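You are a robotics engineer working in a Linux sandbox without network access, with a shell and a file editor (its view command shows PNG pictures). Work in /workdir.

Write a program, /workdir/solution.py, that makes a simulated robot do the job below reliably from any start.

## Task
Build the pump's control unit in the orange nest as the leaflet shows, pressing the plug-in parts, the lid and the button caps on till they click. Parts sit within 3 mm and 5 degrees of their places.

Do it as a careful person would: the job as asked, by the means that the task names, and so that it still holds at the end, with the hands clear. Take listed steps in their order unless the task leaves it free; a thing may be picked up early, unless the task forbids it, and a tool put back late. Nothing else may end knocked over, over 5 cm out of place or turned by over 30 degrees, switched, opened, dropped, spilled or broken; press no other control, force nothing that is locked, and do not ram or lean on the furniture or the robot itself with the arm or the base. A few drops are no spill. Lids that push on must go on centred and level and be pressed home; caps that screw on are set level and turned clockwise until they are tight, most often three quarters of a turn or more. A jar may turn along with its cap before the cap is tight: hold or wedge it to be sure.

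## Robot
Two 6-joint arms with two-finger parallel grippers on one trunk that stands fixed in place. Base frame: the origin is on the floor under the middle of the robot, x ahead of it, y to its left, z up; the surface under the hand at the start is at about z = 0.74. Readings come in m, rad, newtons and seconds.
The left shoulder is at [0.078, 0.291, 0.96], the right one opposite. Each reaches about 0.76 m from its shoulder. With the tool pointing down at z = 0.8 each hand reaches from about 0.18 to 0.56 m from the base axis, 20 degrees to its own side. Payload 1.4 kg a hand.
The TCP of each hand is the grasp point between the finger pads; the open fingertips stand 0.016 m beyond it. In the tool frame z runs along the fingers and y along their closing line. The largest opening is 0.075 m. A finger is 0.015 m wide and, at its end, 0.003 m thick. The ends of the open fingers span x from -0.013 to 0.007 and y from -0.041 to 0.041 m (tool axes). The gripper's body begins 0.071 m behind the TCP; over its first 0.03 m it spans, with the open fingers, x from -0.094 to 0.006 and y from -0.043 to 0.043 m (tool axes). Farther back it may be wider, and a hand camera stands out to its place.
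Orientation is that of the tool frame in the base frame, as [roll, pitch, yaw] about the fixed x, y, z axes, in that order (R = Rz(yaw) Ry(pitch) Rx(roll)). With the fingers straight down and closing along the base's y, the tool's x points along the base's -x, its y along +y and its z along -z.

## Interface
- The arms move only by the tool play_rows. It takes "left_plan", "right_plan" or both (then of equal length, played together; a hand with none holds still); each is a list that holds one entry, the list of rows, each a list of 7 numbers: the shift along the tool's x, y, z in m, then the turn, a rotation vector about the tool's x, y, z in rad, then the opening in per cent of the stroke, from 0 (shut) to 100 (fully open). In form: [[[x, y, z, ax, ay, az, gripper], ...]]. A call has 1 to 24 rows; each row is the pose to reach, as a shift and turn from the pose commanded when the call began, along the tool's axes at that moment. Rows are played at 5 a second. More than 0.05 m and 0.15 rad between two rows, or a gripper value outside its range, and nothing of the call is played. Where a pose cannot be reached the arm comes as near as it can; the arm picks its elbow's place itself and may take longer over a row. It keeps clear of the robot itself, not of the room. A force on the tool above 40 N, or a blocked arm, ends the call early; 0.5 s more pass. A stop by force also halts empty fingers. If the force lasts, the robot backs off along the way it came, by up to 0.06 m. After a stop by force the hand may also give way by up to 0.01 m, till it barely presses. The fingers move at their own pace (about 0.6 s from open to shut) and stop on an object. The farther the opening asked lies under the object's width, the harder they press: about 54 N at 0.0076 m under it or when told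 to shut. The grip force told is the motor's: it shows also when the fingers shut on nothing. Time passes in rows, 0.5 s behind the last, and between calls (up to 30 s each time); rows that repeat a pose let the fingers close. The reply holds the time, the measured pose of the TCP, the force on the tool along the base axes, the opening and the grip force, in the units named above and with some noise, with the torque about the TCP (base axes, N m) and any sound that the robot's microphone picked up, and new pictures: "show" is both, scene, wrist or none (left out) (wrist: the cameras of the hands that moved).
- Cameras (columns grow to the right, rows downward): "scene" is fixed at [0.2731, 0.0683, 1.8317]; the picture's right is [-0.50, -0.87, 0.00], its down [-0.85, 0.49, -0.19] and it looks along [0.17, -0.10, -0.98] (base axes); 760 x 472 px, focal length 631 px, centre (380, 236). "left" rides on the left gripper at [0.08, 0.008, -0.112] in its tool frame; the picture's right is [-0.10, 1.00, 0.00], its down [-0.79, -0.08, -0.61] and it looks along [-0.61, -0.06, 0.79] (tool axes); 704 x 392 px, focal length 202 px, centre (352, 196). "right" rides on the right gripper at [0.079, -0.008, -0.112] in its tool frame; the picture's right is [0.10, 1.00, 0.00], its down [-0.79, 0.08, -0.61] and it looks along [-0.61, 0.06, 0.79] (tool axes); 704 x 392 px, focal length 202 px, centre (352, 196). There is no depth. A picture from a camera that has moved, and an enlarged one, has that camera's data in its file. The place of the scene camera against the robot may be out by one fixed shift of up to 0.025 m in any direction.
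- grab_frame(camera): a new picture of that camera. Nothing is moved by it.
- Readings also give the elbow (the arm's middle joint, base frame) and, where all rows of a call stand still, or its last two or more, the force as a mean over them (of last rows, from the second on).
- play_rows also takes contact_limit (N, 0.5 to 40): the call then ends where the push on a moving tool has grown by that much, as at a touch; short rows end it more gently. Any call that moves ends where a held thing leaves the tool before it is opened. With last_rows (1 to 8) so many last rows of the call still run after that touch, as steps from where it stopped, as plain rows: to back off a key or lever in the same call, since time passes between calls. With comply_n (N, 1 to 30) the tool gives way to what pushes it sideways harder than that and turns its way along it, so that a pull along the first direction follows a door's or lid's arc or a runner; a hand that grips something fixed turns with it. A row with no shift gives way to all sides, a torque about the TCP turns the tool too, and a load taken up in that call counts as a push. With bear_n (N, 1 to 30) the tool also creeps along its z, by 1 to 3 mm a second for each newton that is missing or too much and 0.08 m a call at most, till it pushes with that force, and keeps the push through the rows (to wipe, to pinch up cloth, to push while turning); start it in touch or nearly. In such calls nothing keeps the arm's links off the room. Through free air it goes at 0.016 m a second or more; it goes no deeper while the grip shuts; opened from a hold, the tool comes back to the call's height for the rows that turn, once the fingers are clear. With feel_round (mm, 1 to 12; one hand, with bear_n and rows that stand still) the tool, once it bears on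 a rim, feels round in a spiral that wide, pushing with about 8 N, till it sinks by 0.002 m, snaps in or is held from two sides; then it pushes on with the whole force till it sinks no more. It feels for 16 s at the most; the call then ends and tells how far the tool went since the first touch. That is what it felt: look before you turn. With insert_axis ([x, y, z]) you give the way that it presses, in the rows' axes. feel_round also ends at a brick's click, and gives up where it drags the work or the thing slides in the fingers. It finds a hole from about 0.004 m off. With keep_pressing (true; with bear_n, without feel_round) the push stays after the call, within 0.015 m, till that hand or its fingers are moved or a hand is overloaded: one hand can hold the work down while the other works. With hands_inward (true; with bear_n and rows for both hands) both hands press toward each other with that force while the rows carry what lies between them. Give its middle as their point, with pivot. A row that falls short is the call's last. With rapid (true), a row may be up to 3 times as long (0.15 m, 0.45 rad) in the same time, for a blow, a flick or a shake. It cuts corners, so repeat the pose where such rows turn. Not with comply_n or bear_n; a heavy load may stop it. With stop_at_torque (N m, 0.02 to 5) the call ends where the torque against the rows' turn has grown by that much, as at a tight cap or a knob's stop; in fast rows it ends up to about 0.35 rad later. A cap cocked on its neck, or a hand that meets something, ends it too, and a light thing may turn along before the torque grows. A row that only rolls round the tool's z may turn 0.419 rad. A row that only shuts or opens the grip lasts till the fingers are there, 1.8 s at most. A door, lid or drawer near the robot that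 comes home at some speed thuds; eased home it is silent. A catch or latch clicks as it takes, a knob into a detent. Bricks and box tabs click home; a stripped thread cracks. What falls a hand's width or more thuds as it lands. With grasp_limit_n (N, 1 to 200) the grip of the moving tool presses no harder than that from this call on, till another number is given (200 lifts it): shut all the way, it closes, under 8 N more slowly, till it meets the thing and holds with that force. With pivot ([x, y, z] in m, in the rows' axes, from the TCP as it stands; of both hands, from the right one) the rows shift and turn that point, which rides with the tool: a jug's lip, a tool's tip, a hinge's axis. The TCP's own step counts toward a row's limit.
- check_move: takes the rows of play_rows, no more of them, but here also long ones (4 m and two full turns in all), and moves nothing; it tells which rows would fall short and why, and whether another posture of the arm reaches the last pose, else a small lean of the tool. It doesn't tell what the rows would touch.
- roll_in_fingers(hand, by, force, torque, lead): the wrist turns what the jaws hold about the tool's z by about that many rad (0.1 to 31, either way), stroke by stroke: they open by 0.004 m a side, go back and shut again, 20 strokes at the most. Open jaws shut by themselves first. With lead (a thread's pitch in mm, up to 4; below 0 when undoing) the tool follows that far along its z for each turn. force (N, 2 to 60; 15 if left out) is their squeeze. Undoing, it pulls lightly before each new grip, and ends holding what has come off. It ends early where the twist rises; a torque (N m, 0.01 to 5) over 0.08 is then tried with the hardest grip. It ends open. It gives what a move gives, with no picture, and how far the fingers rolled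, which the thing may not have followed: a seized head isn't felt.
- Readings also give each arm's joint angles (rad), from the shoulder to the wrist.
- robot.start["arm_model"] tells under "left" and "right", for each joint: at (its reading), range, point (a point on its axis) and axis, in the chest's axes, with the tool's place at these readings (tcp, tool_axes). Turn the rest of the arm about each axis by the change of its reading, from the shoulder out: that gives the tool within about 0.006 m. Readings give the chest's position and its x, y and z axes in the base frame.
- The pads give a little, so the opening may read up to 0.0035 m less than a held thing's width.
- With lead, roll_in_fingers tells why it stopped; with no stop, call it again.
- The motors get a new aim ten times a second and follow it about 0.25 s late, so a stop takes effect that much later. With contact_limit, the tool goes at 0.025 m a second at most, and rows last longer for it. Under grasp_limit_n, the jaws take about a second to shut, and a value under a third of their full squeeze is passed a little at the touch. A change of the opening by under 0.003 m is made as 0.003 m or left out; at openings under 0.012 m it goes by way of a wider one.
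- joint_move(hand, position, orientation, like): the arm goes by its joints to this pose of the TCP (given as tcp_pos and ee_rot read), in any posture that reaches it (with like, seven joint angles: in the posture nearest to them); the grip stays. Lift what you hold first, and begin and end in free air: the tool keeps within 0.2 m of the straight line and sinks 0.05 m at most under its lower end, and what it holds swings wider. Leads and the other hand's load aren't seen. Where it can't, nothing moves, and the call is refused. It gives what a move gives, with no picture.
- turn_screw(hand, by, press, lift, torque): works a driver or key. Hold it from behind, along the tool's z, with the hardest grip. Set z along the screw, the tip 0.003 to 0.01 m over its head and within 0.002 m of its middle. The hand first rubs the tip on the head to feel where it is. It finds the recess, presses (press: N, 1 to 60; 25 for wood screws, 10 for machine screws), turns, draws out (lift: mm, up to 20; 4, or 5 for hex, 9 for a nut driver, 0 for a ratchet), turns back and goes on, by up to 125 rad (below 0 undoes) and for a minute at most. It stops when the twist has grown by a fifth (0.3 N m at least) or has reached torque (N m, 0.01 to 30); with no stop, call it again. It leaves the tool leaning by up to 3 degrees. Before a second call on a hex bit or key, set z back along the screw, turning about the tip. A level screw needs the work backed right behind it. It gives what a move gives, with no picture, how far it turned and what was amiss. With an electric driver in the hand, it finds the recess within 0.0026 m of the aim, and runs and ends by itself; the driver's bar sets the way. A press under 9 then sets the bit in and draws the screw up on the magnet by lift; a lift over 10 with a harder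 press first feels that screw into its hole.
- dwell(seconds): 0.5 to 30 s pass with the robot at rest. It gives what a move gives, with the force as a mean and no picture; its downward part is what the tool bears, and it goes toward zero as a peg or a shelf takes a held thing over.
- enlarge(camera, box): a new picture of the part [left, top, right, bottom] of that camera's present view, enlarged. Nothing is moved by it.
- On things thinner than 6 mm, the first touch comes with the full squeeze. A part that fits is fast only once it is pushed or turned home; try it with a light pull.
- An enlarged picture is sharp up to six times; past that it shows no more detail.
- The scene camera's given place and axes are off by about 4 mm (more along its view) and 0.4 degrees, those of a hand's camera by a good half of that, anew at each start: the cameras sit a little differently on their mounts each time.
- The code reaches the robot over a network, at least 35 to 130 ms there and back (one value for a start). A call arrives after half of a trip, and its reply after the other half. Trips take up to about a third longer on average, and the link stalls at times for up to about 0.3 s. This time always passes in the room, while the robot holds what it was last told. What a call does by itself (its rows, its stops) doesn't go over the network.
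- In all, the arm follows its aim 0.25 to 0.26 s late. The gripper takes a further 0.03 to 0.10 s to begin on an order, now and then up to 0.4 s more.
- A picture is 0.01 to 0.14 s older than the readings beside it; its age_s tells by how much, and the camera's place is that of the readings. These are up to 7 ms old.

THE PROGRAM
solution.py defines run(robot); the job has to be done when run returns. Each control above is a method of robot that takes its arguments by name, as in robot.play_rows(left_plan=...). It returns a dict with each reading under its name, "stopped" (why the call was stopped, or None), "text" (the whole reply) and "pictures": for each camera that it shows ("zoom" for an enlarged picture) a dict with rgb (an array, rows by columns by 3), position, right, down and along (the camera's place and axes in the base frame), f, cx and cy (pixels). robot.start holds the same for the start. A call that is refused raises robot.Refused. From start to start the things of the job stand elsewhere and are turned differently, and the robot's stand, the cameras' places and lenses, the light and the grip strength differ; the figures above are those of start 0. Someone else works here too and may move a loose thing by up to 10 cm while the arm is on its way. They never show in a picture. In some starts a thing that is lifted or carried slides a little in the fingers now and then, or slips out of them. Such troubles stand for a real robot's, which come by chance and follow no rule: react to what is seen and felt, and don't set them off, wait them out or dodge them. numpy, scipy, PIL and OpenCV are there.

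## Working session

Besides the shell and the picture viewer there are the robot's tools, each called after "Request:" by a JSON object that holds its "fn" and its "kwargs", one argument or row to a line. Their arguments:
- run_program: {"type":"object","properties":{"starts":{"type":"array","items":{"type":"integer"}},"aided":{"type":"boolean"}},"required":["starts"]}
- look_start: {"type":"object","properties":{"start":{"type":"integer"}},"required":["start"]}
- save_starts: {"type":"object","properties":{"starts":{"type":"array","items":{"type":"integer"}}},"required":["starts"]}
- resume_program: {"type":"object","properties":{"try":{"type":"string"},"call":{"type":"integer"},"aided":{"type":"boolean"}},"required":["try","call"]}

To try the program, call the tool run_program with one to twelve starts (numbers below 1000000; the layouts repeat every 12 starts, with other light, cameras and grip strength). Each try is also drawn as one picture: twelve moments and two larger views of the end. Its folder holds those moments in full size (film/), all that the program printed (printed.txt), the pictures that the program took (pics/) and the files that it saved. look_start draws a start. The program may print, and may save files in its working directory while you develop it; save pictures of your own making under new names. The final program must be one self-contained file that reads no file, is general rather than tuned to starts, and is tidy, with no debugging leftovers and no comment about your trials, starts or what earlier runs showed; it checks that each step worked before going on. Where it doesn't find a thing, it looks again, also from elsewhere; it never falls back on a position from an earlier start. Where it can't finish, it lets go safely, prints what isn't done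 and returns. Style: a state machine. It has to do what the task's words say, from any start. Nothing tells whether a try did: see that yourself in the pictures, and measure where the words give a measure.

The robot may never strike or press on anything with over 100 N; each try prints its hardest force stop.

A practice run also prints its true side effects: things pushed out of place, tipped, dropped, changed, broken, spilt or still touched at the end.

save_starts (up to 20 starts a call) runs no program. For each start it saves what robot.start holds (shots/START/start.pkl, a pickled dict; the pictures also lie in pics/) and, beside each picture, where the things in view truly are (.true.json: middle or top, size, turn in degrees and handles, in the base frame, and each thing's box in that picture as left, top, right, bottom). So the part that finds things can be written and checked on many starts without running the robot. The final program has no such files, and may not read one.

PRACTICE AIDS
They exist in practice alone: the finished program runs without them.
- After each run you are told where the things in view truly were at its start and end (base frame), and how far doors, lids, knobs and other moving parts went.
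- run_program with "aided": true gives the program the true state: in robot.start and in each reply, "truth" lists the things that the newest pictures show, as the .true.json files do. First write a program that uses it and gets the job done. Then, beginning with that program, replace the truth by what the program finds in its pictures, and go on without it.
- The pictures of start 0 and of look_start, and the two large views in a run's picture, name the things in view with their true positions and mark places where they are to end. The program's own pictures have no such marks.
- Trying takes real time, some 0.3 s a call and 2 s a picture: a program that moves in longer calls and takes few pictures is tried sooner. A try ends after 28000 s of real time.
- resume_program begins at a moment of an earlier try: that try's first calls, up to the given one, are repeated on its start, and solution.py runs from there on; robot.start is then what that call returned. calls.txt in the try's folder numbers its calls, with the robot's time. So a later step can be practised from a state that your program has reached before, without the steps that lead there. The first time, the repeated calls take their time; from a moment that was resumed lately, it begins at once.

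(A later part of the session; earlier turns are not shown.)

Request:
{"fn": "run_program", "kwargs": {
  "starts": [96,97,98,99,100,101,102,103,104,105,106,107],
  "aided": false
}}

```text
start 96: the program ran to its end; ended at 1548 s after 776 calls; force stops 0; side effects: none; picture: runs/035_start96/film.png
truly, at the start (base frame, m): black case middle [0.447, 0.318, 0.75], turned -103.0 degrees; heat sink middle [0.634, 0.463, 0.756], turned 100.0 degrees; circuit board middle [0.631, 0.285, 0.754], turned -40.0 degrees; capacitor middle [0.387, 0.016, 0.75], turned -155.0 degrees; relay middle [0.475, -0.042, 0.746], turned -124.0 degrees; fuse carrier middle [0.74, -0.192, 0.746], turned 107.0 degrees; number display middle [0.419, -0.114, 0.749], turned 140.0 degrees; blue lid middle [0.607, -0.128, 0.763], turned 64.0 degrees; red button cap middle [0.33, 0.02, 0.746], turned -21.0 degrees; yellow button cap middle [0.638, 0.036, 0.746], turned 165.0 degrees; white button cap middle [0.425, -0.252, 0.746], turned -120.0 degrees; white button cap middle [0.446, -0.311, 0.746], turned -106.0 degrees
truly, at the end (base frame, m): black case middle [0.519, 0.1, 0.758], turned -90.0 degrees; circuit board middle [0.519, 0.09, 0.771], turned -90.0 degrees; capacitor middle [0.493, 0.057, 0.774], turned 32.0 degrees; fuse carrier middle [0.532, 0.055, 0.768], turned -89.0 degrees; number display middle [0.547, 0.103, 0.776], turned 90.0 degrees; blue lid middle [0.528, 0.1, 0.785], turned -90.0 degrees; red button cap middle [0.499, 0.145, 0.804], turned 26.0 degrees; yellow button cap middle [0.499, 0.115, 0.804], turned -6.0 degrees; white button cap middle [0.5, 0.055, 0.804], turned 95.0 degrees; white button cap middle [0.499, 0.085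, 0.804], turned 140.0 degrees
the case is in place
the heat sink is in place
the board is in place
the capacitor is in place and has clicked
the relay is in place and has clicked
the fuse carrier is in place and has clicked
the display is in place and has clicked
the lid is in place and has clicked
the red cap is in place and has clicked
the yellow cap is in place and has clicked
the first white cap is in place and has clicked
the second white cap is in place and has clicked
the control unit is built

start 97: the program ran to its end; ended at 1213 s after 614 calls; force stops 0; side effects: none; picture: runs/035_start97/film.png
truly, at the start (base frame, m): black case middle [0.549, 0.215, 0.75], turned -170.0 degrees; heat sink middle [0.674, 0.196, 0.756], turned -16.0 degrees; circuit board middle [0.578, 0.409, 0.754], turned -115.0 degrees; capacitor middle [0.382, 0.187, 0.75], turned -39.0 degrees; relay middle [0.38, -0.017, 0.746], turned -121.0 degrees; fuse carrier middle [0.574, -0.42, 0.746], turned -159.0 degrees; number display middle [0.329, -0.338, 0.749], turned 9.0 degrees; blue lid middle [0.618, -0.184, 0.763], turned 42.0 degrees; red button cap middle [0.332, 0.022, 0.746], turned -146.0 degrees; yellow button cap middle [0.327, -0.088, 0.746], turned 179.0 degrees; white button cap middle [0.401, -0.106, 0.746], turned -23.0 degrees; white button cap middle [0.511, -0.408, 0.746], turned -164.0 degrees
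truly, at the end (base frame, m): black case middle [0.519, 0.05, 0.758], turned -90.0 degrees; heat sink middle [0.519, 0.103, 0.768], turned 90.0 degrees; circuit board middle [0.519, 0.04, 0.771], turned -90.0 degrees; fuse carrier middle [0.531, 0.005, 0.768], turned -90.0 degrees; number display middle [0.547, 0.053, 0.776], turned -90.0 degrees; blue lid middle [0.528, 0.05, 0.785], turned -89.0 degrees; red button cap middle [0.499, 0.095, 0.804], turned 67.0 degrees; yellow button cap middle [0.499, 0.065, 0.804], turned -128.0 degrees; white button cap middle [0.5, 0.005, 0.804], turned 9.0 degrees; white button cap middle [0.5, 0.035, 0.804], turned -36.0 degrees
the case is in place
the heat sink is in place
the board is in place
the capacitor is in place and has clicked
the relay is in place and has clicked
the fuse carrier is in place and has clicked
the display is in place and has clicked
the lid is in place and has clicked
the red cap is in place and has clicked
the yellow cap is in place and has clicked
the first white cap is in place and has clicked
the second white cap is in place and has clicked
the control unit is built

start 98: the program ran to its end; ended at 1456 s after 732 calls; force stops 0; side effects: none; picture: runs/035_start98/film.png
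truly, at the start (base frame, m): black case middle [0.371, 0.178, 0.75], turned 32.0 degrees; heat sink middle [0.604, 0.142, 0.756], turned 25.0 degrees; circuit board middle [0.568, 0.247, 0.754], turned -165.0 degrees; capacitor middle [0.306, -0.282, 0.75], turned 76.0 degrees; relay middle [0.361, -0.397, 0.746], turned 145.0 degrees; fuse carrier middle [0.439, -0.438, 0.746], turned -12.0 degrees; number display middle [0.239, -0.108, 0.749], turned -114.0 degrees; blue lid middle [0.584, -0.218, 0.763], turned 105.0 degrees; red button cap middle [0.607, -0.456, 0.746], turned -14.0 degrees; yellow button cap middle [0.456, -0.261, 0.746], turned 115.0 degrees; white button cap middle [0.262, -0.201, 0.746], turned -171.0 degrees; white button cap middle [0.342, -0.138, 0.746], turned 176.0 degrees
truly, at the end (base frame, m): black case middle [0.52, 0.0, 0.758], turned -90.0 degrees; heat sink middle [0.52, 0.052, 0.768], turned 91.0 degrees; circuit board middle [0.52, -0.011, 0.771], turned -90.0 degrees; relay middle [0.485, 0.013, 0.771], turned 91.0 degrees; number display middle [0.547, 0.001, 0.776], turned 90.0 degrees; blue lid middle [0.529, 0.0, 0.785], turned -90.0 degrees; red button cap middle [0.5, 0.045, 0.804], turned 47.0 degrees; yellow button cap middle [0.5, 0.015, 0.804], turned -152.0 degrees; white button cap middle [0.5, -0.015, 0.804], turned 112.0 degrees; white button cap middle [0.5, -0.045, 0.804], turned 169.0 degrees
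the case is in place
the heat sink is in place
the board is in place
the capacitor is in place and has clicked
move interrupted: stopped in row 8 (right hand): the held thing left the tool; the commanded pose is now the measured one
the relay is in place and has clicked
the fuse carrier is in place and has clicked
the display is in place and has clicked
move interrupted: stopped in row 7 (right hand): the held thing left the tool; the commanded pose is now the measured one
the lid is in place and has clicked
the red cap is in place and has clicked
the yellow cap is in place and has clicked
the first white cap is in place and has clicked
the second white cap is in place and has clicked
the control unit is built

start 99: the program ran to its end; ended at 1501 s after 746 calls; force stops 0; side effects: none; picture: runs/035_start99/film.png
truly, at the start (base frame, m): black case middle [0.29, 0.307, 0.75], turned -119.0 degrees; heat sink middle [0.477, 0.483, 0.756], turned 155.0 degrees; circuit board middle [0.569, 0.283, 0.754], turned 19.0 degrees; capacitor middle [0.632, -0.285, 0.75], turned -42.0 degrees; relay middle [0.475, -0.034, 0.746], turned 90.0 degrees; fuse carrier middle [0.438, -0.117, 0.746], turned 101.0 degrees; number display middle [0.35, -0.125, 0.749], turned -70.0 degrees; blue lid middle [0.608, -0.159, 0.763], turned -88.0 degrees; red button cap middle [0.405, 0.037, 0.746], turned -48.0 degrees; yellow button cap middle [0.467, -0.226, 0.746], turned -51.0 degrees; white button cap middle [0.591, -0.411, 0.746], turned -83.0 degrees; white button cap middle [0.518, -0.258, 0.746], turned 23.0 degrees
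truly, at the end (base frame, m): black case middle [0.519, 0.1, 0.758], turned -90.0 degrees; number display middle [0.548, 0.103, 0.776], turned 90.0 degrees; blue lid middle [0.528, 0.101, 0.785], turned -90.0 degrees; red button cap middle [0.499, 0.145, 0.804], turned 145.0 degrees; yellow button cap middle [0.499, 0.115, 0.804], turned -87.0 degrees; white button cap middle [0.5, 0.055, 0.804], turned -37.0 degrees; white button cap middle [0.5, 0.085, 0.804], turned -169.0 degrees
the case is in place
the heat sink is in place
the board is in place
the capacitor is in place and has clicked
the relay is in place and has clicked
the fuse carrier is in place and has clicked
move interrupted: stopped in row 7 (right hand): the held thing left the tool; the commanded pose is now the measured one
the display is in place and has clicked
move interrupted: stopped in row 5 (right hand): the held thing left the tool; the commanded pose is now the measured one
move interrupted: stopped in row 5 (left hand): the held thing left the tool; the commanded pose is now the measured one
the lid is in place and has clicked
the red cap is in place and has clicked
the yellow cap is in place and has clicked
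the first white cap is in place and has clicked
the second white cap is in place and has clicked
the control unit is built

start 100: the program ran to its end; ended at 1939 s after 977 calls; force stops 0; side effects: none; picture: runs/035_start100/film.png
truly, at the start (base frame, m): black case middle [0.313, 0.242, 0.75], turned 16.0 degrees; heat sink middle [0.606, 0.239, 0.756], turned 101.0 degrees; circuit board middle [0.629, 0.467, 0.754], turned 95.0 degrees; capacitor middle [0.646, 0.102, 0.75], turned -117.0 degrees; relay middle [0.518, -0.284, 0.746], turned 47.0 degrees; fuse carrier middle [0.354, -0.149, 0.746], turned 55.0 degrees; number display middle [0.409, -0.018, 0.749], turned -68.0 degrees; blue lid middle [0.558, -0.066, 0.763], turned 18.0 degrees; red button cap middle [0.292, -0.01, 0.746], turned 137.0 degrees; yellow button cap middle [0.496, -0.384, 0.746], turned -41.0 degrees; white button cap middle [0.735, -0.16, 0.746], turned 19.0 degrees; white button cap middle [0.497, -0.239, 0.746], turned 20.0 degrees
truly, at the end (base frame, m): black case middle [0.519, 0.1, 0.758], turned -90.0 degrees; number display middle [0.548, 0.103, 0.776], turned 90.0 degrees; blue lid middle [0.528, 0.101, 0.785], turned -89.0 degrees; red button cap middle [0.499, 0.145, 0.804], turned -151.0 degrees; yellow button cap middle [0.499, 0.115, 0.804], turned -56.0 degrees; white button cap middle [0.5, 0.055, 0.804], turned 107.0 degrees; white button cap middle [0.5, 0.085, 0.804], turned 177.0 degrees
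the case is in place
the heat sink is in place
the board is in place
the capacitor is in place and has clicked
the relay is in place and has clicked
the fuse carrier is in place and has clicked
the display is in place and has clicked
the lid is in place and has clicked
the red cap is in place and has clicked
the yellow cap is in place and has clicked
the first white cap is in place and has clicked
the second white cap is in place and has clicked
the control unit is built

start 101: the program ran to its end; ended at 1549 s after 733 calls; force stops 0; side effects: none; picture: runs/035_start101/film.png
truly, at the start (base frame, m): black case middle [0.485, 0.345, 0.75], turned 168.0 degrees; heat sink middle [0.422, 0.526, 0.756], turned -145.0 degrees; circuit board middle [0.68, 0.417, 0.754], turned 141.0 degrees; capacitor middle [0.425, 0.113, 0.75], turned -40.0 degrees; relay middle [0.445, 0.221, 0.746], turned 117.0 degrees; fuse carrier middle [0.439, 0.172, 0.746], turned -154.0 degrees; number display middle [0.525, -0.04, 0.749], turned 82.0 degrees; blue lid middle [0.656, -0.073, 0.763], turned 102.0 degrees; red button cap middle [0.442, -0.119, 0.746], turned -63.0 degrees; yellow button cap middle [0.456, -0.009, 0.746], turned 18.0 degrees; white button cap middle [0.344, -0.01, 0.746], turned 46.0 degrees; white button cap middle [0.361, 0.039, 0.746], turned -175.0 degrees
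truly, at the end (base frame, m): black case middle [0.57, 0.151, 0.758], turned -90.0 degrees; heat sink middle [0.569, 0.203, 0.768], turned -90.0 degrees; circuit board middle [0.569, 0.14, 0.771], turned -90.0 degrees; capacitor middle [0.542, 0.107, 0.774], turned 160.0 degrees; relay middle [0.536, 0.165, 0.771], turned 90.0 degrees; fuse carrier middle [0.581, 0.105, 0.768], turned 90.0 degrees; number display middle [0.597, 0.153, 0.776], turned -90.0 degrees; blue lid middle [0.578, 0.15, 0.785], turned -90.0 degrees; red button cap middle [0.55, 0.196, 0.804], turned -91.0 degrees; yellow button cap middle [0.55, 0.166, 0.804], turned -113.0 degrees; white button cap middle [0.549, 0.106, 0.804], turned 53.0 degrees; white button cap middle [0.549, 0.136, 0.804], turned -179.0 degrees
the case is in place
move interrupted: stopped in row 7 (left hand): the held thing left the tool; the commanded pose is now the measured one
move interrupted: stopped in row 15 (left hand): the held thing left the tool; the commanded pose is now the measured one
move interrupted: stopped in row 6 (left hand): the held thing left the tool; the commanded pose is now the measured one
the heat sink is in place
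the board is in place
the capacitor is in place and has clicked
the relay is in place and has clicked
the fuse carrier is in place and has clicked
the display is in place and has clicked
the lid is in place and has clicked
the red cap is in place and has clicked
the yellow cap is in place and has clicked
the first white cap is in place and has clicked
the second white cap is in place and has clicked
the control unit is built

start 102: the program ran to its end; ended at 1494 s after 764 calls; force stops 0; side effects: none; picture: runs/035_start102/film.png
truly, at the start (base frame, m): black case middle [0.389, 0.128, 0.75], turned -90.0 degrees; heat sink middle [0.636, 0.168, 0.756], turned -37.0 degrees; circuit board middle [0.417, 0.311, 0.754], turned 92.0 degrees; capacitor middle [0.4, -0.212, 0.75], turned 158.0 degrees; relay middle [0.272, -0.147, 0.746], turned -78.0 degrees; fuse carrier middle [0.314, -0.298, 0.746], turned -95.0 degrees; number display middle [0.371, -0.062, 0.749], turned 85.0 degrees; blue lid middle [0.567, -0.269, 0.763], turned -41.0 degrees; red button cap middle [0.639, -0.076, 0.746], turned 81.0 degrees; yellow button cap middle [0.413, -0.424, 0.746], turned -145.0 degrees; white button cap middle [0.533, -0.387, 0.746], turned -179.0 degrees; white button cap middle [0.597, -0.456, 0.746], turned 150.0 degrees
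truly, at the end (base frame, m): black case middle [0.519, -0.051, 0.758], turned -90.0 degrees; circuit board middle [0.519, -0.061, 0.771], turned -90.0 degrees; capacitor middle [0.492, -0.093, 0.775], turned 50.0 degrees; relay middle [0.485, -0.036, 0.771], turned 90.0 degrees; fuse carrier middle [0.531, -0.097, 0.768], turned 90.0 degrees; number display middle [0.547, -0.049, 0.776], turned 90.0 degrees; blue lid middle [0.528, -0.05, 0.785], turned -89.0 degrees; red button cap middle [0.499, -0.006, 0.804], turned 14.0 degrees; yellow button cap middle [0.499, -0.036, 0.804], turned 146.0 degrees; white button cap middle [0.5, -0.066, 0.804], turned 42.0 degrees; white button cap middle [0.5, -0.096, 0.804], turned 118.0 degrees
move interrupted: stopped in row 9 (right hand): the held thing left the tool; the commanded pose is now the measured one
the case is in place
the heat sink is in place
the board is in place
the capacitor is in place and has clicked
the relay is in place and has clicked
move interrupted: stopped in row 9 (right hand): the held thing left the tool; the commanded pose is now the measured one
the fuse carrier is in place and has clicked
move interrupted: stopped in row 6 (right hand): the held thing left the tool; the commanded pose is now the measured one
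the display is in place and has clicked
the lid is in place and has clicked
the red cap is in place and has clicked
the yellow cap is in place and has clicked
the first white cap is in place and has clicked
the second white cap is in place and has clicked
the control unit is built

start 103: the program ran to its end; ended at 1331 s after 663 calls; force stops 0; side effects: none; picture: runs/035_start103/film.png
truly, at the start (base frame, m): black case middle [0.497, 0.311, 0.75], turned 96.0 degrees; heat sink middle [0.301, 0.311, 0.756], turned 91.0 degrees; circuit board middle [0.624, 0.289, 0.754], turned 0.0 degrees; capacitor middle [0.311, -0.112, 0.75], turned -100.0 degrees; relay middle [0.449, -0.224, 0.746], turned 165.0 degrees; fuse carrier middle [0.632, 0.062, 0.746], turned 67.0 degrees; number display middle [0.693, -0.021, 0.749], turned 49.0 degrees; blue lid middle [0.579, -0.097, 0.763], turned -113.0 degrees; red button cap middle [0.522, -0.229, 0.746], turned -72.0 degrees; yellow button cap middle [0.583, -0.296, 0.746], turned -58.0 degrees; white button cap middle [0.365, 0.105, 0.746], turned 120.0 degrees; white button cap middle [0.449, -0.078, 0.746], turned 34.0 degrees
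truly, at the end (base frame, m): black case middle [0.519, 0.1, 0.758], turned -90.0 degrees; circuit board middle [0.519, 0.09, 0.771], turned -90.0 degrees; fuse carrier middle [0.531, 0.054, 0.768], turned 90.0 degrees; number display middle [0.547, 0.102, 0.776], turned -90.0 degrees; blue lid middle [0.528, 0.101, 0.785], turned -89.0 degrees; red button cap middle [0.499, 0.145, 0.804], turned -71.0 degrees; yellow button cap middle [0.499, 0.115, 0.804], turned -152.0 degrees; white button cap middle [0.5, 0.055, 0.804], turned -172.0 degrees; white button cap middle [0.5, 0.085, 0.804], turned 39.0 degrees
the case is in place
the heat sink is in place
the board is in place
the capacitor is in place and has clicked
the relay is in place and has clicked
the fuse carrier is in place and has clicked
the display is in place and has clicked
the lid is in place and has clicked
the red cap is in place and has clicked
the yellow cap is in place and has clicked
the first white cap is in place and has clicked
the second white cap is in place and has clicked
the control unit is built

start 104: the program ran to its end; ended at 1749 s after 838 calls; force stops 0; side effects: none; picture: runs/035_start104/film.png
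truly, at the start (base frame, m): black case middle [0.412, 0.295, 0.75], turned -25.0 degrees; heat sink middle [0.537, 0.438, 0.756], turned 140.0 degrees; circuit board middle [0.661, 0.224, 0.754], turned 15.0 degrees; capacitor middle [0.397, -0.113, 0.75], turned 143.0 degrees; relay middle [0.399, -0.023, 0.746], turned 44.0 degrees; fuse carrier middle [0.371, -0.247, 0.746], turned 122.0 degrees; number display middle [0.69, -0.335, 0.749], turned 149.0 degrees; blue lid middle [0.595, -0.152, 0.763], turned 173.0 degrees; red button cap middle [0.454, -0.352, 0.746], turned 93.0 degrees; yellow button cap middle [0.537, -0.407, 0.746], turned 90.0 degrees; white button cap middle [0.319, -0.23, 0.746], turned 63.0 degrees; white button cap middle [0.46, -0.09, 0.746], turned -110.0 degrees
truly, at the end (base frame, m): black case middle [0.57, 0.05, 0.758], turned -90.0 degrees; number display middle [0.598, 0.053, 0.776], turned -90.0 degrees; blue lid middle [0.579, 0.05, 0.785], turned -90.0 degrees; red button cap middle [0.55, 0.095, 0.804], turned -147.0 degrees; yellow button cap middle [0.55, 0.065, 0.804], turned 164.0 degrees; white button cap middle [0.55, 0.005, 0.804], turned 79.0 degrees; white button cap middle [0.55, 0.035, 0.804], turned -83.0 degrees
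the case is in place
the heat sink is in place
the board is in place
the capacitor is in place and has clicked
the relay is in place and has clicked
move interrupted: stopped in row 6 (left hand): the held thing left the tool; the commanded pose is now the measured one
the fuse carrier is in place and has clicked
the display is in place and has clicked
the lid is in place and has clicked
move interrupted: stopped in row 5 (left hand): the held thing left the tool; the commanded pose is now the measured one
the red cap is in place and has clicked
the yellow cap is in place and has clicked
the first white cap is in place and has clicked
the second white cap is in place and has clicked
the control unit is built

start 105: the program ran to its end; ended at 1557 s after 801 calls; force stops 0; side effects: none; picture: runs/035_start105/film.png
truly, at the start (base frame, m): black case middle [0.457, 0.551, 0.75], turned 80.0 degrees; heat sink middle [0.285, 0.307, 0.756], turned -34.0 degrees; circuit board middle [0.607, 0.391, 0.754], turned 83.0 degrees; capacitor middle [0.438, 0.265, 0.75], turned -99.0 degrees; relay middle [0.498, -0.304, 0.746], turned -123.0 degrees; fuse carrier middle [0.252, -0.145, 0.746], turned -73.0 degrees; number display middle [0.656, -0.126, 0.749], turned 97.0 degrees; blue lid middle [0.555, -0.068, 0.763], turned 95.0 degrees; red button cap middle [0.435, -0.127, 0.746], turned -32.0 degrees; yellow button cap middle [0.73, -0.163, 0.746], turned -20.0 degrees; white button cap middle [0.53, -0.219, 0.746], turned -4.0 degrees; white button cap middle [0.649, 0.092, 0.746], turned 85.0 degrees
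truly, at the end (base frame, m): black case middle [0.519, 0.15, 0.758], turned -90.0 degrees; number display middle [0.547, 0.152, 0.776], turned -90.0 degrees; blue lid middle [0.528, 0.15, 0.785], turned -90.0 degrees; red button cap middle [0.499, 0.195, 0.804], turned -71.0 degrees; yellow button cap middle [0.499, 0.165, 0.804], turned -121.0 degrees; white button cap middle [0.5, 0.135, 0.804], turned 149.0 degrees; white button cap middle [0.5, 0.105, 0.804], turned -1.0 degrees
the case is in place
the heat sink is in place
the board is in place
the capacitor is in place and has clicked
the relay is in place and has clicked
the fuse carrier is in place and has clicked
the display is in place and has clicked
the lid is in place and has clicked
the red cap is in place and has clicked
the yellow cap is in place and has clicked
move interrupted: stopped in row 7 (left hand): the held thing left the tool; the commanded pose is now the measured one
the first white cap is in place and has clicked
the second white cap is in place and has clicked
the control unit is built

start 106: the program ran to its end; ended at 1653 s after 825 calls; force stops 0; side effects: none; picture: runs/035_start106/film.png
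truly, at the start (base frame, m): black case middle [0.273, 0.223, 0.75], turned -58.0 degrees; heat sink middle [0.625, 0.314, 0.756], turned 114.0 degrees; circuit board middle [0.477, 0.449, 0.754], turned -172.0 degrees; capacitor middle [0.682, 0.116, 0.75], turned -162.0 degrees; relay middle [0.254, 0.014, 0.746], turned 167.0 degrees; fuse carrier middle [0.361, -0.1, 0.746], turned -77.0 degrees; number display middle [0.4, -0.042, 0.749], turned 8.0 degrees; blue lid middle [0.628, -0.172, 0.763], turned 99.0 degrees; red button cap middle [0.457, -0.154, 0.746], turned -152.0 degrees; yellow button cap middle [0.557, -0.377, 0.746], turned 148.0 degrees; white button cap middle [0.504, -0.074, 0.746], turned 106.0 degrees; white button cap middle [0.639, 0.036, 0.746], turned 42.0 degrees
truly, at the end (base frame, m): black case middle [0.519, 0.1, 0.758], turned -90.0 degrees; number display middle [0.547, 0.103, 0.776], turned -90.0 degrees; blue lid middle [0.528, 0.1, 0.785], turned -90.0 degrees; red button cap middle [0.499, 0.145, 0.804], turned -5.0 degrees; yellow button cap middle [0.499, 0.115, 0.804], turned -83.0 degrees; white button cap middle [0.499, 0.085, 0.804], turned -148.0 degrees; white button cap middle [0.499, 0.055, 0.804], turned 32.0 degrees
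the case is in place
the heat sink is in place
the board is in place
the capacitor is in place and has clicked
the relay is in place and has clicked
the fuse carrier is in place
move interrupted: stopped in row 6 (right hand): the held thing left the tool; the commanded pose is now the measured one
the display is in place and has clicked
the lid is in place and has clicked
the red cap is in place and has clicked
the yellow cap is in place and has clicked
the first white cap is in place and has clicked
the second white cap is in place and has clicked
the control unit is built

start 107: the program ran to its end; ended at 1458 s after 724 calls; force stops 0; side effects: none; picture: runs/035_start107/film.png
truly, at the start (base frame, m): black case middle [0.527, 0.455, 0.75], turned -52.0 degrees; heat sink middle [0.61, 0.317, 0.756], turned -8.0 degrees; circuit board middle [0.65, 0.115, 0.754], turned -98.0 degrees; capacitor middle [0.364, 0.148, 0.75], turned 91.0 degrees; relay middle [0.343, 0.014, 0.746], turned 51.0 degrees; fuse carrier middle [0.559, -0.231, 0.746], turned 128.0 degrees; number display middle [0.411, -0.037, 0.749], turned 118.0 degrees; blue lid middle [0.626, -0.04, 0.763], turned -87.0 degrees; red button cap middle [0.405, 0.052, 0.746], turned 90.0 degrees; yellow button cap middle [0.455, -0.185, 0.746], turned -147.0 degrees; white button cap middle [0.672, -0.148, 0.746], turned 144.0 degrees; white button cap middle [0.404, -0.107, 0.746], turned 97.0 degrees
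truly, at the end (base frame, m): black case middle [0.519, 0.15, 0.758], turned -90.0 degrees; heat sink middle [0.519, 0.203, 0.768], turned -90.0 degrees; circuit board middle [0.519, 0.14, 0.771], turned -90.0 degrees; capacitor middle [0.492, 0.107, 0.774], turned -167.0 degrees; relay middle [0.485, 0.165, 0.771], turned 90.0 degrees; fuse carrier middle [0.531, 0.105, 0.768], turned 90.0 degrees; number display middle [0.547, 0.152, 0.776], turned -90.0 degrees; blue lid middle [0.528, 0.15, 0.785], turned -90.0 degrees; red button cap middle [0.499, 0.195, 0.804], turned 127.0 degrees; yellow button cap middle [0.499, 0.165, 0.804], turned 120.0 degrees; white button cap middle [0.5, 0.135, 0.804], turned 22.0 degrees; white button cap middle [0.5, 0.105, 0.804], turned 142.0 degrees
the case is in place
the heat sink is in place
the board is in place
the capacitor is in place and has clicked
the relay is in place and has clicked
the fuse carrier is in place and has clicked
the display is in place and has clicked
the lid is in place and has clicked
the red cap is in place and has clicked
the yellow cap is in place and has clicked
the first white cap is in place and has clicked
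the second white cap is in place and has clicked
the control unit is built
```

```bash
cd /workdir && ls runs/035_start106 && head -5 runs/035_start106/calls.txt && grep -n -i "click\|thud\|sound" runs/035_start106/calls.txt | cut -c1-220 | head -40; ls runs/035_start106/pics | wc -l
```

```text
calls.txt
film
film.png
pics
printed.txt
solution.py
1 1.5 s joint_move
2 3.0 s joint_move
3 6.8 s play_rows
4 6.9 s grab_frame
5 9.0 s play_rows
290
```

```bash
cd /workdir && cat src/7_job.py
```

```text
# ---------------------------------------------------------------- the job

PARKED = np.array([0.55, 0.0, 1.55, 1.35, 0, 0])
NEST_DEPTHS = (0, 0.014, -0.014, 0.028, -0.028, 0.042)
SURE = 0.45
SLANTS = np.array([rot('z', k * 30 * DEG) @ rot('y', 32 * DEG) @ -UP for k in range(12)])
# Where to aim a part, attempt by attempt, in units of its play: along the way that it skids on a rim, and across.
# Aimed a little short, it skids into its seat.
AIMS = np.array([(-0.55, 0), (-0.8, 0), (-1.4, 0), (-0.6, 0.8), (-0.6, -0.8), (0.3, 0), (-2.2, 0)])
TILTS = np.array([rot('z', k * 2 * math.pi / count)[0] * angle * DEG
                  for angle, count in ((0, 1), (15, 6), (31, 12)) for k in range(count)])


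def best_of(findings):
    """The pose with the highest score, and that score."""
    return max(findings, key=lambda finding: finding[1])


class GiveUp(Exception):
    """The job can't be finished."""


class Part:
    def __init__(self, name, kind, base, seat):
        self.name, self.kind, self.base, self.seat = name, kind, base, pose(None, np.array(seat) * MM)
        self.pose = None      # where it lies, once recognised
        self.leads = []       # where it may lie, likeliest first
        self.refuted = []     # where it was looked for in vain
        self.place = None     # its pose in the nest's frame, once built in
        self.faith = 0.0      # how sure we are which end of it is the top
        self.clicked = False
        self.vetted = False   # whether it is known to be within reach at its turn
        self.tries = {}

    def count(self, what, limit):
        self.tries[what] = self.tries.get(what, 0) + 1
        if self.tries[what] > limit:
            raise GiveUp(f'too many {what} for the {self.name}')
        return self.tries[what]


class Job:
    """The state machine: each state is a method that returns the next state."""

    def __init__(self, robot):
        self.robot = robot
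        self.arms = [Arm(robot, hand) for hand in SIDE]
        self.parts = {step[0]: Part(*step) for step in LEAFLET}
        self.nest, self.sightings, self.stops = None, [], 0
        self.arm = self.part = self.step = self.in_hand = self.pinched = self.station = self.correction = None
        self.aims = []

    def run(self, state):
        while state:
            try:
                state = state()
            except Interrupted as reason:
                print('move interrupted:', reason)
                state = self.recover

    # -------- what is where

    def level(self):
        """The height above which the hands travel."""
        return BENCH + (0.088 if self.parts['lid'].place is not None else 0.068)

    def built(self, nest=None):
        nest = self.nest if nest is None else nest
        return [(NEST.solids, nest)] + [(part.kind.solids, nest @ part.place)
                                        for part in self.parts.values() if part.place is not None]

    def loose(self):
        """The other parts that have been recognised on the bench."""
        return [(part.kind.solids, part.pose) for part in self.parts.values()
                if part is not self.part and part.place is None and part.pose is not None]

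    def relief(self, *more):
        guessed = [([Drum('hidden', (0, 0), part.kind.radius / MM + 3, (0, part.kind.hi[2] / MM))],
                    pose(None, part.leads[0])) for part in self.parts.values()
                   if part is not self.part and part.place is None and part.pose is None and part.leads]
        return Relief(self.nest, self.built() + self.loose() + guessed + list(more))

    def seat(self, nest):
        base = self.parts.get(self.part.base)
        return nest @ (base.place if base else np.eye(4)) @ self.part.seat

    def around(self):
        return [self.arm.fingers()] + self.built() + self.loose()

    def on_nest(self, kind, T):
        """Whether a loose part lies on the nest or on what is in it, so that it may lie at any height and slant."""
        return (np.abs(apply(inv(self.nest) @ T, kind.corners)[:, :2]) < NEST.hi[:2]).all(1).any()

    def lying(self, kind, T):
        return T if self.on_nest(kind, T) else rested(kind, T)

    # -------- moving to look

    def park(self, arm):
        arm.travel(PARKED * (arm.side, 1, 1, 1, 1, 1), self.level() + 0.05)

    def use(self, arm):
        if self.arm not in (None, arm):
            self.park(self.arm)
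        self.arm = arm

    def view(self, point, distance, sights=-UP, arms=None, liking=None):
        """Brings a hand's camera to look at a point, as nearly along one of the lines of sight as it easily can."""
        options = []
        for arm, further in itertools.product(arms or self.arms, (0, 0.05, 0.12)):
            q, lines, cost = viewpoints(arm, point, distance + further, self.level(), self.nest)
            cost += 12 * (1 - lines @ np.atleast_2d(sights).T).min(1) + 15 * further + 0.5 * (self.arm is not arm)
            cost += liking(q) if liking else 0.15 * np.abs(q - arm.q).sum(1)
            if len(q):
                options.append((cost.min(), arm, q[cost.argmin()]))
        if not options:
            return False
        _, arm, q = min(options, key=lambda option: option[0])
        self.use(arm)
        arm.opening = WIDEST
        arm.travel(q, self.level())
        return True

    # -------- states: getting ready

    def prepare(self):
        for arm in self.arms:
            picture = arm.develop(self.robot.start['pictures'][arm.hand])
            uv = picture.project(bench_grid(0.01)[15:60, 25:125])
            seen = picture.contains(uv) & (uv[..., 1] < 0.43 * picture.size[1])
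            arm.gain = (BENCH_COLOUR / np.median(picture.sample(uv)[seen], axis=0)).astype(np.float32)
        for arm in sorted(self.arms, key=lambda arm: -arm.side * arm.q[0]):
            arm.jump(PARKED * (arm.side, 1, 1, 1, 1, 1))
        return self.calibrate

    def calibrate(self):
        """Finds each arm's joint offsets and camera mount from several views of the nest."""
        for arm in self.arms[::-1]:
            self.find_nest(arm)
            self.find_fingers(arm)
            self.adjust()
            used = [arm.q]
            while sum(sighting[0] is arm for sighting in self.sightings) < 7 and len(used) < 12:
                def novelty(q):
                    return -6 * np.linalg.norm((q[:, None] - used) * (1.5, 1.5, 1.5, 1, 1, 0.5), axis=2).min(1)

                self.view(self.nest[:3, 3], (0.25, 0.31)[len(used) % 2], arms=[arm], liking=novelty)
                used.append(arm.q)
                self.sight_nest(arm)
        return self.survey

    def find_nest(self, arm):
        aims = [(x, y, BENCH) for x in (0.52, 0.4, 0.62) for y in (0.05, -0.15, 0.25)]
        for aim in ([] if self.nest is None else [self.nest[:3, 3]]) + aims:
            if self.view(np.array(aim), 0.36, arms=[arm]):
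                picture = arm.frame()
                for _, point in spot(NEST, picture, resemblance(NEST, picture), bench_grid(2 * MM))[:2]:
                    self.view(point, 0.33, arms=[arm])
                    picture = arm.zoom(point[None], NEST.radius + 0.04)
                    setting = picture, [arm.fingers()], 0.06, (30, 30, 15, 5, 5, 20)
                    T, score = best_of(recognise(NEST, np.r_[point[:2], BENCH + dz], *setting) for dz in NEST_DEPTHS)
                    if score > SURE + 0.1:
                        T = T @ NEST.turns[int(T[0, 1] < 0)]
                        self.sightings.append((arm, arm.q + arm.slack, inv(picture.T) @ T))
                        self.nest = T if self.nest is None else self.nest
                        return
        raise GiveUp('the nest was not found')

    def sight_nest(self, arm):
        picture = arm.zoom(apply(self.nest, NEST.corners), 0.015)
        for dz in NEST_DEPTHS:
            for T in search(alone(NEST), [shifted(self.nest, dz * UP)], picture, [arm.fingers()], 0.04):
                T, share = fit(alone(NEST), T, picture, [arm.fingers()], (15, 15, 15, 3, 3, 3), 8 * MM)
                if share > SURE + 0.1:
                    self.sightings.append((arm, arm.q + arm.slack, inv(picture.T) @ T))
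                    return self.adjust()

    def find_fingers(self, arm):
        fingers = [(gripper_solids(arm.width), np.eye(4))]
        picture = arm.zoom(apply(arm.tool(), [(0, y, z) for y in (-0.05, 0.05) for z in (0.016, -0.035)]), 0.005)
        T, share = fit(fingers, arm.tool(), picture, [], (3, 3, 3, 0.1, 0.1, 0.1), 8 * MM)
        if share > SURE:
            arm.mount = arm.seen_mount = inv(T) @ picture.T

    def adjust(self):
        """The arms' errors, the camera mounts and the nest's pose that best explain all sightings of the nest.

        However far the joints are off, each hand reads nearly true just over the bench ahead of its shoulder."""
        spread = np.repeat([2.5 * DEG, 15 * MM, 0.4 * MM, 0.2 * DEG], (6, 3, 3, 3))
        noise = np.tile(np.repeat([0.7 * MM, 0.2 * DEG], 3), len(self.sightings))
        flexed = [flexure(arm.side, q) for arm, q, _ in self.sightings]
        trusted = [pose(DOWN, (0.375, 0.3 * arm.side, 0.79)) for arm in self.arms]

        def take(x):
            for arm, values in zip(self.arms, x[3:].reshape(2, -1) * spread):
                arm.offsets, arm.shift, arm.mount = values[:6], values[6:9], from_twist(values[9:]) @ arm.seen_mount
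            self.nest = NEST.placed(NEST.rests[0], (x[0], x[1], BENCH), x[2])

        def errors(x):
            take(x)
            misfit = np.array([to_twist(inv(self.nest) @ arm.frames(q, flex)[6] @ arm.mount @ seen)
                               for (arm, q, seen), flex in zip(self.sightings, flexed)]).ravel() / noise
            off = [(arm.tool(joints_for(arm.side, T)) - T)[:3, 3] / MM + 0.7 * UP for arm, T in zip(self.arms, trusted)]
            return np.r_[misfit / (1 + (misfit / 3) ** 2) ** 0.25, np.ravel(off) / 1.2, x[3:]]

        first = np.r_[self.nest[:2, 3], math.atan2(self.nest[1, 0], self.nest[0, 0]), np.zeros(30)]
        take(least_squares(errors, first, x_scale=np.r_[0.01, 0.01, 0.03, np.ones(30)], max_nfev=12).x)

    # -------- states: finding parts

    def survey(self):
        """Looks over the whole bench; each round does so from other places."""
        rounds = self.part.count('surveys', 4) if self.part else 0
        aside = (0, 0.12, -0.12)[rounds % 3]
        pictures = []
        aims = ((-0.29, 0.1), (-0.29, -0.17), (0, -0.2), (0.3, -0.17), (0.3, 0.1), (0, 0.12))
        for x, y in aims:
            if self.view(apply(self.nest, (x + aside, y, -0.008)), 0.38 - 0.02 * rounds,
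                         liking=lambda q: 2 * np.abs(q[:, 0] + q[:, 5])):
                pictures.append((self.arm.frame(), self.arm.fingers()))
        if self.part:
            self.part.refuted = []
        self.take_stock(pictures, [part for part in self.parts.values() if part.place is None and part.pose is None])
        return self.search_tops if self.part and 'carries' in self.part.tries else self.choose

    def take_stock(self, pictures, parts):
        """Updates these parts from wide pictures: the large ones are recognised, the small ones get leads."""
        grid = bench_grid(2 * MM)
        free = furniture(self.nest, grid + (0.015, 0, 0)) == 0
        for part in sorted(parts, key=lambda part: -part.kind.radius):
            found = []
            known = self.built() + [(other.kind.solids, other.pose) for other in self.parts.values()
                                    if other.place is None and other.pose is not None]
            for picture, fingers in pictures:
                like = resemblance(part.kind, picture) * (1 - picture.covered([fingers] + known))
                like[int(0.62 * len(like)):] = 0
                found += [(strength, np.r_[point[:2], BENCH], picture, fingers)
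                          for strength, point in spot(part.kind, picture, like, grid, free)
                          if picture.grain(point) < 3 * MM]
            found.sort(key=lambda lead: -lead[0])
            part.leads = []
            for _, point, _, _ in found:
                if all(np.linalg.norm(point - other) > 0.02 for other in part.leads + part.refuted):
                    part.leads.append(point)
            del part.leads[4:]
            for _, point, picture, fingers in found[:3] if part.kind.large else []:
                T, score = recognise(part.kind, point, picture, [fingers] + known, 0.04)
                if score > SURE and not self.on_nest(part.kind, T):
                    part.pose = rested(part.kind, T)
                    break
        first, second = (part for part in self.parts.values() if part.kind is WHITE_CAP)
        if first in parts and second in parts:
            second.leads = second.leads[1:] + second.leads[:1]

    def choose(self):
        """Finds all parts first, then fetches those that the work will put out of reach, then builds in the next."""
        left = [part for part in self.parts.values() if part.place is None]
        if not left:
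            return self.finish
        for self.part in left:
            promising = self.part.leads and self.part.tries.get('looks', 0) < 4
            if self.part.pose is None and (self.part is left[0] or promising):
                return self.look
        for turn, self.part in enumerate(left):
            if self.part.pose is not None and not self.part.vetted:
                self.part.vetted = True
                in_the_way = self.on_nest(self.part.kind, self.part.pose)
                if turn and (in_the_way or not self.within_reach(left[:turn], left[turn + 1:])):
                    return self.fetch
        self.part = left[0]
        return self.plan

    def within_reach(self, earlier, later):
        """Whether the part can be gripped once the earlier ones are built in."""
        def final(part):
            return final(self.parts[part.base]) @ part.seat if part.base in self.parts else self.nest @ part.seat

        bodies = [(part.kind.solids, final(part)) for part in earlier]
        bodies += [(part.kind.solids, part.pose) for part in later if part.pose is not None]
        kind, relief = self.part.kind, Relief(self.nest, self.built() + bodies)
        return grip_costs(kind, self.lying(kind, self.part.pose)[None], self.arms, relief)[0].min() < 8

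    def look(self):
        """Looks closely at the part's best lead, at a slant against the glare; if in doubt from other sides too."""
        part, kind = self.part, self.part.kind
        if not part.leads:
            return self.survey
        part.count('looks', 30)
        point, sights = part.leads.pop(0), SLANTS
        for _ in range(3):
            if not self.view(point, 0.3 if kind.large else 0.23, sights):
                break
            picture = self.arm.zoom(point[None], kind.radius + 0.025)
            T, score = recognise(kind, point, picture, self.around(), 0.025)
            if score < SURE + 0.1 and 'carries' in part.tries:
                askew = self.recognise_askew(point + kind.middle, picture)
< truncated lines 299-501 >
...     if step.target is None:
            return self.put_aside
        arm.travel(arm.joints(step.target @ inv(self.in_hand)), self.level())
        self.see_held(arm.zoom(apply(self.held(), part.kind.corners), 0.012), self.built() + self.loose())
        targets = [step.target] if step.final else [step.target, self.eased()]
        wider = WIDER_TO_RELEASE if step.final else WIDER_TO_PICK
        costs = self.effort_at(targets @ inv(self.in_hand), wider, step.final)
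        if np.isinf(costs.min()):
            return self.replan
        step.target, step.grip = targets[np.isfinite(costs).argmax()], inv(self.in_hand)
        self.station, self.correction = self.nest, np.zeros(3)
        return self.align if step.final else self.set_down

    def eased(self):
        """The part's place on the bench, a little askew for how it has swung in the fingers. It will right itself."""
        step, kind = self.step, self.part.kind
        swing = to_twist(step.target @ step.grip @ self.in_hand @ inv(step.target))[3:]
        T = turned(step.target, unit(swing) * min(np.linalg.norm(swing), 8 * DEG), apply(step.target, kind.middle))
        return shifted(T, (BENCH + MM - apply(T, kind.corners)[:, 2].min()) * UP)

    def replan(self):
        """The part doesn't sit in the fingers as planned: finds a way on from the grip as it is."""
        part, step, relief = self.part, self.step, self.relief()
        step.grip = inv(self.in_hand)
        if part.count('changes of plan', 12) % 3:
            self.step = plan_step(part.kind, step.source, self.seat(self.nest), self.arms, relief, step)
            if self.step:
                return self.carry
        self.step = step
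        return self.put_aside

    def put_aside(self):
        """Sets the held part down on a free spot that the hand reaches, the way up that it had when it was picked."""
        step, arm, kind = self.step, self.arm, self.part.kind
        tool, middle = step.source @ inv(self.in_hand), apply(step.source, kind.middle)
        tool = shifted(tool, UP * (BENCH - apply(tool, np.r_[arm.load, hull(step.width)])[:, 2].min()))
        spots, costs = (best[:1500] for best in self.relief().free_spots(kind.radius, (0.46, 0.4 * arm.side)))
        x, y, _ = (np.r_[[middle], spots] - shoulder(arm.side)).T
        tools = np.array([shifted(turned(tool, UP * turn, middle), (spot - middle) * (1, 1, 0))
                          for spot, turn in zip(spots, np.arctan2(y[1:], x[1:]) - math.atan2(y[0], x[0]))])
        costs += np.minimum(0.1 * self.effort_at(shifted(tools, 5 * MM * UP), WIDER_TO_PICK), 1.5)
        tool = tools[costs.argmin()]
        step.target, step.final = tool @ self.in_hand, False
        arm.travel(arm.joints(tool), self.level())
        self.set_down()
        self.part.leads, self.part.pose = [np.r_[apply(self.part.pose, kind.middle)[:2], BENCH]], None
        return self.look

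    def set_down(self):
        part, step, arm = self.part, self.step, self.arm
        goal = step.target @ inv(self.in_hand)
        foot = apply(inv(goal), np.r_[apply(step.target, part.kind.middle)[:2], BENCH])
        hover = arm.swung(goal, foot, 5 * MM)
        arm.go_straight(arm.joints(hover), 0.4)
        arm.settle(hover, foot, (6, 6, 2.5, 0.9, 0.9, 3))
        arm.lower(foot, 10 * MM)
        self.let_go(foot, WIDER_TO_PICK)
        part.pose = rested(part.kind, part.pose, 0.03)
        return self.choose

    def let_go(self, foot, wider):
        arm = self.arm
        arm.press(foot, 0.5, 0.3)
        self.part.pose = self.held()
        arm.load, self.in_hand = np.zeros((0, 3)), None
        arm.grip(self.step.width + wider)
        arm.go_straight(arm.raised(arm.q, 0.025), 0.25)
        arm.lift(self.level())

    def recover(self):
        """After a stop, or with nothing in the fingers: backs off and takes up the work from where things are."""
        self.stops += 1
        if self.stops > 25:
            raise GiveUp('too many moves were stopped')
        arm, part = self.arm, self.part
        if self.in_hand is not None:
            arm.grip(0)
            if self.holding():
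                self.back_off()
                return self.carry
            part.pose, part.clicked, self.in_hand, arm.load = self.held(), False, None, np.zeros((0, 3))
        if arm:
            arm.grip(arm.width + WIDER_TO_RELEASE)
            self.back_off()
        if part is None:
            return self.calibrate
        return self.look if part.pose is None else self.check if self.on_seat() else self.lost

    def back_off(self):
        """Lifts the hand; from where the robot would go no farther it also draws it well away."""
        arm = self.arm
        cornered = (np.abs(arm.barred - arm.q).max(1) < 0.05).any()
        arm.lift(self.level())
        if cornered:
            self.park(arm)

    # -------- states: building in

    def on_seat(self):
        due = next(part for part in self.parts.values() if part.place is None)
        return self.part is due and np.linalg.norm((due.pose - self.seat(self.nest))[:3, 3]) < 0.015

    def see_station(self, picture, held):
        """Measures the nest and the part's base, as they show from the present posture; False if they don't."""
        base = self.parts.get(self.part.base)
        carriers = [part for part in dict.fromkeys((self.parts['case'], base)) if part and part.place is not None]
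        group = alone(NEST) + [(part.kind.solids, part.place) for part in carriers]
        others = [self.arm.fingers(), *held]
        others += [(part.kind.solids, self.station @ part.place) for part in self.parts.values()
                   if part.place is not None and part not in carriers]
        T, share = fit(group, self.station, picture, others, (3, 3, 2, 0.4, 0.4, 0.7), 3 * MM)
        for dz in (0, -5 * MM, 5 * MM):
            for guess in search(group, [shifted(self.nest, dz * UP)], picture, others, 0.012) if share < 0.55 else ():
                other = fit(group, guess, picture, others, (5, 5, 3, 0.7, 0.7, 1), 3 * MM)
                T, share = other if other[1] > share + 0.03 else (T, share)
        if share < 0.3:
            return False
        self.station = T
        if base:
            others += [(solids, T @ place) for solids, place in group[:-1]]
            doubt = (0.7, 0.7, 0.1, 0.05, 0.05, 0.5)
            seen, share = fit(alone(base.kind), T @ base.place, picture, others, doubt, 1.5 * MM)
            if share > 0.35:
                base.place = base.place @ from_twist(to_twist(inv(T @ base.place) @ seen) * (1, 1, 0, 0, 0, 1))
        return True

    def measure_fit(self):
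        """Measures the held part and its seat in one picture; returns the pose that the part is to end in."""
        kind, arm = self.part.kind, self.arm
        points = np.r_[apply(self.held(), kind.corners), apply(self.seat(self.station), kind.corners)]
        picture = arm.zoom(points, 0.025)
        if not self.see_station(picture, [(kind.solids, self.held())]):
            self.see_station(arm.zoom(apply(self.nest, NEST.corners), 0.01), [(kind.solids, self.held())])
        self.see_held(picture, self.built(self.station), (1, 0.5, 1, 0.7, 1.5, 0.7))
        return kind.nearest_alike(self.seat(self.station), self.step.target)

    def align(self):
        """Brings the part to where a turn of the shoulder will lower it into its seat."""
        part, kind, arm = self.part, self.part.kind, self.arm
        part.count('attempts', 4 * len(AIMS))
        if not self.aims:
            return self.put_aside
        along, aside = self.aims.pop(0) * kind.play * MM
        near, lever = 0.52 * kind.play, max(kind.radius, 0.032)
        tolerance = (near, near, 3, 1.3, 1.3, 10 if kind.round else near * MM / (lever * DEG))
        for shot in range(7):
            self.step.target = self.measure_fit()
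            slid = to_twist(self.in_hand @ self.step.grip)
            if np.linalg.norm(slid[3:]) > 6 * DEG or np.linalg.norm(slid[:3]) > 5 * MM:
                return self.carry
            foot = self.in_hand[:3, 3]
            skid = arm.skid(foot)
            aim = self.correction + along * skid + aside * np.cross(UP, skid)
            mouth = shifted(self.step.target, aim + (kind.entry - MM) * UP)
            height = (self.held() - mouth)[2, 3]
            off = to_twist(inv(mouth) @ arm.swung(arm.tool(), foot, -height) @ self.in_hand)
            print(f'   off {np.round(off[:3] / MM, 2)} {np.round(off[3:] / DEG, 2)} gap {height / MM - 1:.1f}')  # DEV
            miss = max(np.hypot(*off[:2]), abs(off[5]) * lever * (not kind.round)) / (kind.play * MM)
            if shot and miss < 0.45 + 0.12 * shot and np.hypot(*off[3:5]) < (2 + 0.2 * shot) * DEG:
                return self.insert
            goal = mouth @ inv(self.in_hand)
            hover = arm.swung(goal, foot, 6 * MM)
            if arm.bend(arm.joints(hover)) < 0.4 * BEND_TO_INSERT:
                return self.replan
            if shot == 0 or miss > 3.5 or height > 0.014:
                arm.come_down(shifted(hover, self.station[:3, 0] * kind.detour), foot)
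            path = unit(apply(hover, foot) - apply(goal, foot))
            across = unit(np.cross(path, (1, 0, 0)))
            arm.settle(hover, foot, tolerance, np.c_[across, np.cross(path, across), path], 10)
        return self.align

    def insert(self):
        """Lowers the part and bears on it; unless it clicks, looks whether it has gone in or stands on the rim."""
        part, kind, arm = self.part, self.part.kind, self.arm
        arm.heard, foot = '', self.in_hand[:3, 3]
        arm.lower(foot, (self.held() - self.step.target)[2, 3] - kind.entry + 12 * MM)
        report(self, 'lowered', self.step.target)  # DEV
        for forces in ((7, 13, 19), (23, 28)) if kind.clicks else ((5,), (10,)):
            self.bear_down(foot, forces)
            report(self, 'borne', self.step.target)  # DEV
            if 'snap' in arm.heard:
                return self.release
            arm.press(foot, 2, 0.3)
            off = to_twist(inv(self.measure_fit()) @ self.held())
            print(f'   seen {np.round(off[:3] / MM, 2)} {np.round(off[3:] / DEG, 2)}')  # DEV
            if np.hypot(*off[:2]) > (kind.play + 1.3) * MM or off[2] > kind.entry - 2 * MM:
                break
            if off[2] < 2.5 * MM and (not kind.clicks or max(forces) > 25):
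                return self.release
        sight = apply(self.held(), kind.middle) - (arm.tool() @ arm.mount)[:3, 3]
        misjudged, on_rim = off[2] - kind.entry, (kind.play + 1.3) * MM < np.hypot(*off[:2]) < 9 * MM
        if abs(misjudged) < (10 if on_rim else 5) * MM:
            self.correction = (misjudged - np.clip(misjudged, -1.5 * MM, 1.5 * MM)) * sight / min(sight[2], -0.1)
        arm.go_straight(arm.raised(arm.q, 0.012), 0.2)
        return self.align

    def bear_down(self, point, forces):
        """Presses harder and harder till the part clicks."""
        for force in forces:
            if 'snap' not in self.arm.heard:
                with contextlib.suppress(Interrupted):
                    self.arm.press(point, force)
                print('   pressed', force, 'snap' in self.arm.heard)  # DEV

    def release(self):
        self.let_go(self.in_hand[:3, 3], WIDER_TO_RELEASE)
        self.part.clicked = 'snap' in self.arm.heard
        return self.check

    def check(self):
        """Looks whether the part is home; if not it is pushed again, or taken up again."""
        part, kind, arm = self.part, self.part.kind, self.arm
        part.count('checks', 10)
        arm.grip(WIDEST)
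        picture = arm.zoom(apply(part.pose, kind.corners), 0.03)
        self.see_station(picture, [(kind.solids, part.pose)])
        seat = kind.nearest_alike(self.seat(self.station), part.pose)
        others = [arm.fingers()] + self.built(self.station)
        doubt = np.r_[0.3 * kind.play, 0.3 * kind.play, 2, 1, 1, 1]
        T, share = best_of(fit(alone(kind), shifted(seat, dz * UP), picture, others, doubt, 2 * MM)
                           for dz in np.linspace(0, kind.entry, 4))
        off = to_twist(inv(seat) @ T)
        print(f'{part.name}: check', np.round(off[:3] / MM, 2), np.round(off[3:] / DEG, 2), round(share, 2), part.clicked)  # DEV
        seen = share > 0.33 and np.hypot(*off[:2]) < 2.5 * MM and np.linalg.norm(off[3:]) < 4 * DEG
        pushed = not kind.clicks or part.clicked or part.tries.get('pushes', 0) >= 2
        if (seen and off[2] < (3.5 if part.clicked else 2) * MM and pushed) or (part.clicked and not seen):
            part.place = inv(self.station) @ seat @ from_twist(off * (1, 1, 0, 0, 0, 1) * (seen and kind.large))
            print(f'the {part.name} is in place' + part.clicked * ' and has clicked')
            return self.choose
        part.pose = T
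        if not seen:
            return self.lost
        self.top_known(picture)
        part.pose = self.nest @ inv(self.station) @ part.pose
        return self.push_home if kind.clicks and off[2] < kind.entry and part.pose[2, 2] > 0 else self.plan

    def push_home(self):
        """Presses on the part's top with the shut fingertips."""
        part, kind = self.part, self.part.kind
        part.count('pushes', 4)
        crown = apply(inv(self.seat(self.nest)) @ part.pose, (0, 0, kind.crown))
        push = plan_push(apply(self.seat(self.nest), crown), self.arms, self.relief())
        if push is None:
            raise GiveUp(f'no way to press on the {part.name}')
        arm, tip, tool = push
        self.use(arm)
        arm.opening = 0
        arm.travel(arm.joints(tool), self.level() + 0.01)
        for _ in range(2):
            self.see_station(arm.zoom(apply(part.pose, kind.corners), 0.04), [(kind.solids, part.pose)])
            hover = arm.swung(shifted(tool, apply(self.seat(self.station), crown) - apply(tool, tip)), tip, 6 * MM)
            arm.go_straight(arm.joints(hover), 0.3)
            arm.settle(hover, tip, (1, 1, 2, 2, 2, 5))
        arm.heard = ''
        arm.lower(tip, 12 * MM)
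        self.bear_down(tip, (12, 20, 27, 33))
        arm.press(tip, 0.5, 0.3)
        part.clicked |= 'snap' in arm.heard
        arm.go_straight(arm.raised(arm.q, 0.02), 0.25)
        arm.lift(self.level())
        return self.check

    def finish(self):
        self.park(self.arm)
        print('the control unit is built')

    def give_up(self, reason):
        """Lets go safely and tells what is left."""
        with contextlib.suppress(Interrupted, self.robot.Refused):
            if self.in_hand is not None and self.holding():
                self.put_aside()
        with contextlib.suppress(Interrupted, self.robot.Refused):
            if self.arm:
                self.park(self.arm)
        print(f'not done ({reason}):', ', '.join(name for name, part in self.parts.items() if part.place is None))


def run(robot):
    job = Job(robot)
    try:
        job.run(job.prepare)
    except Exception as reason:
        job.give_up(reason)
```

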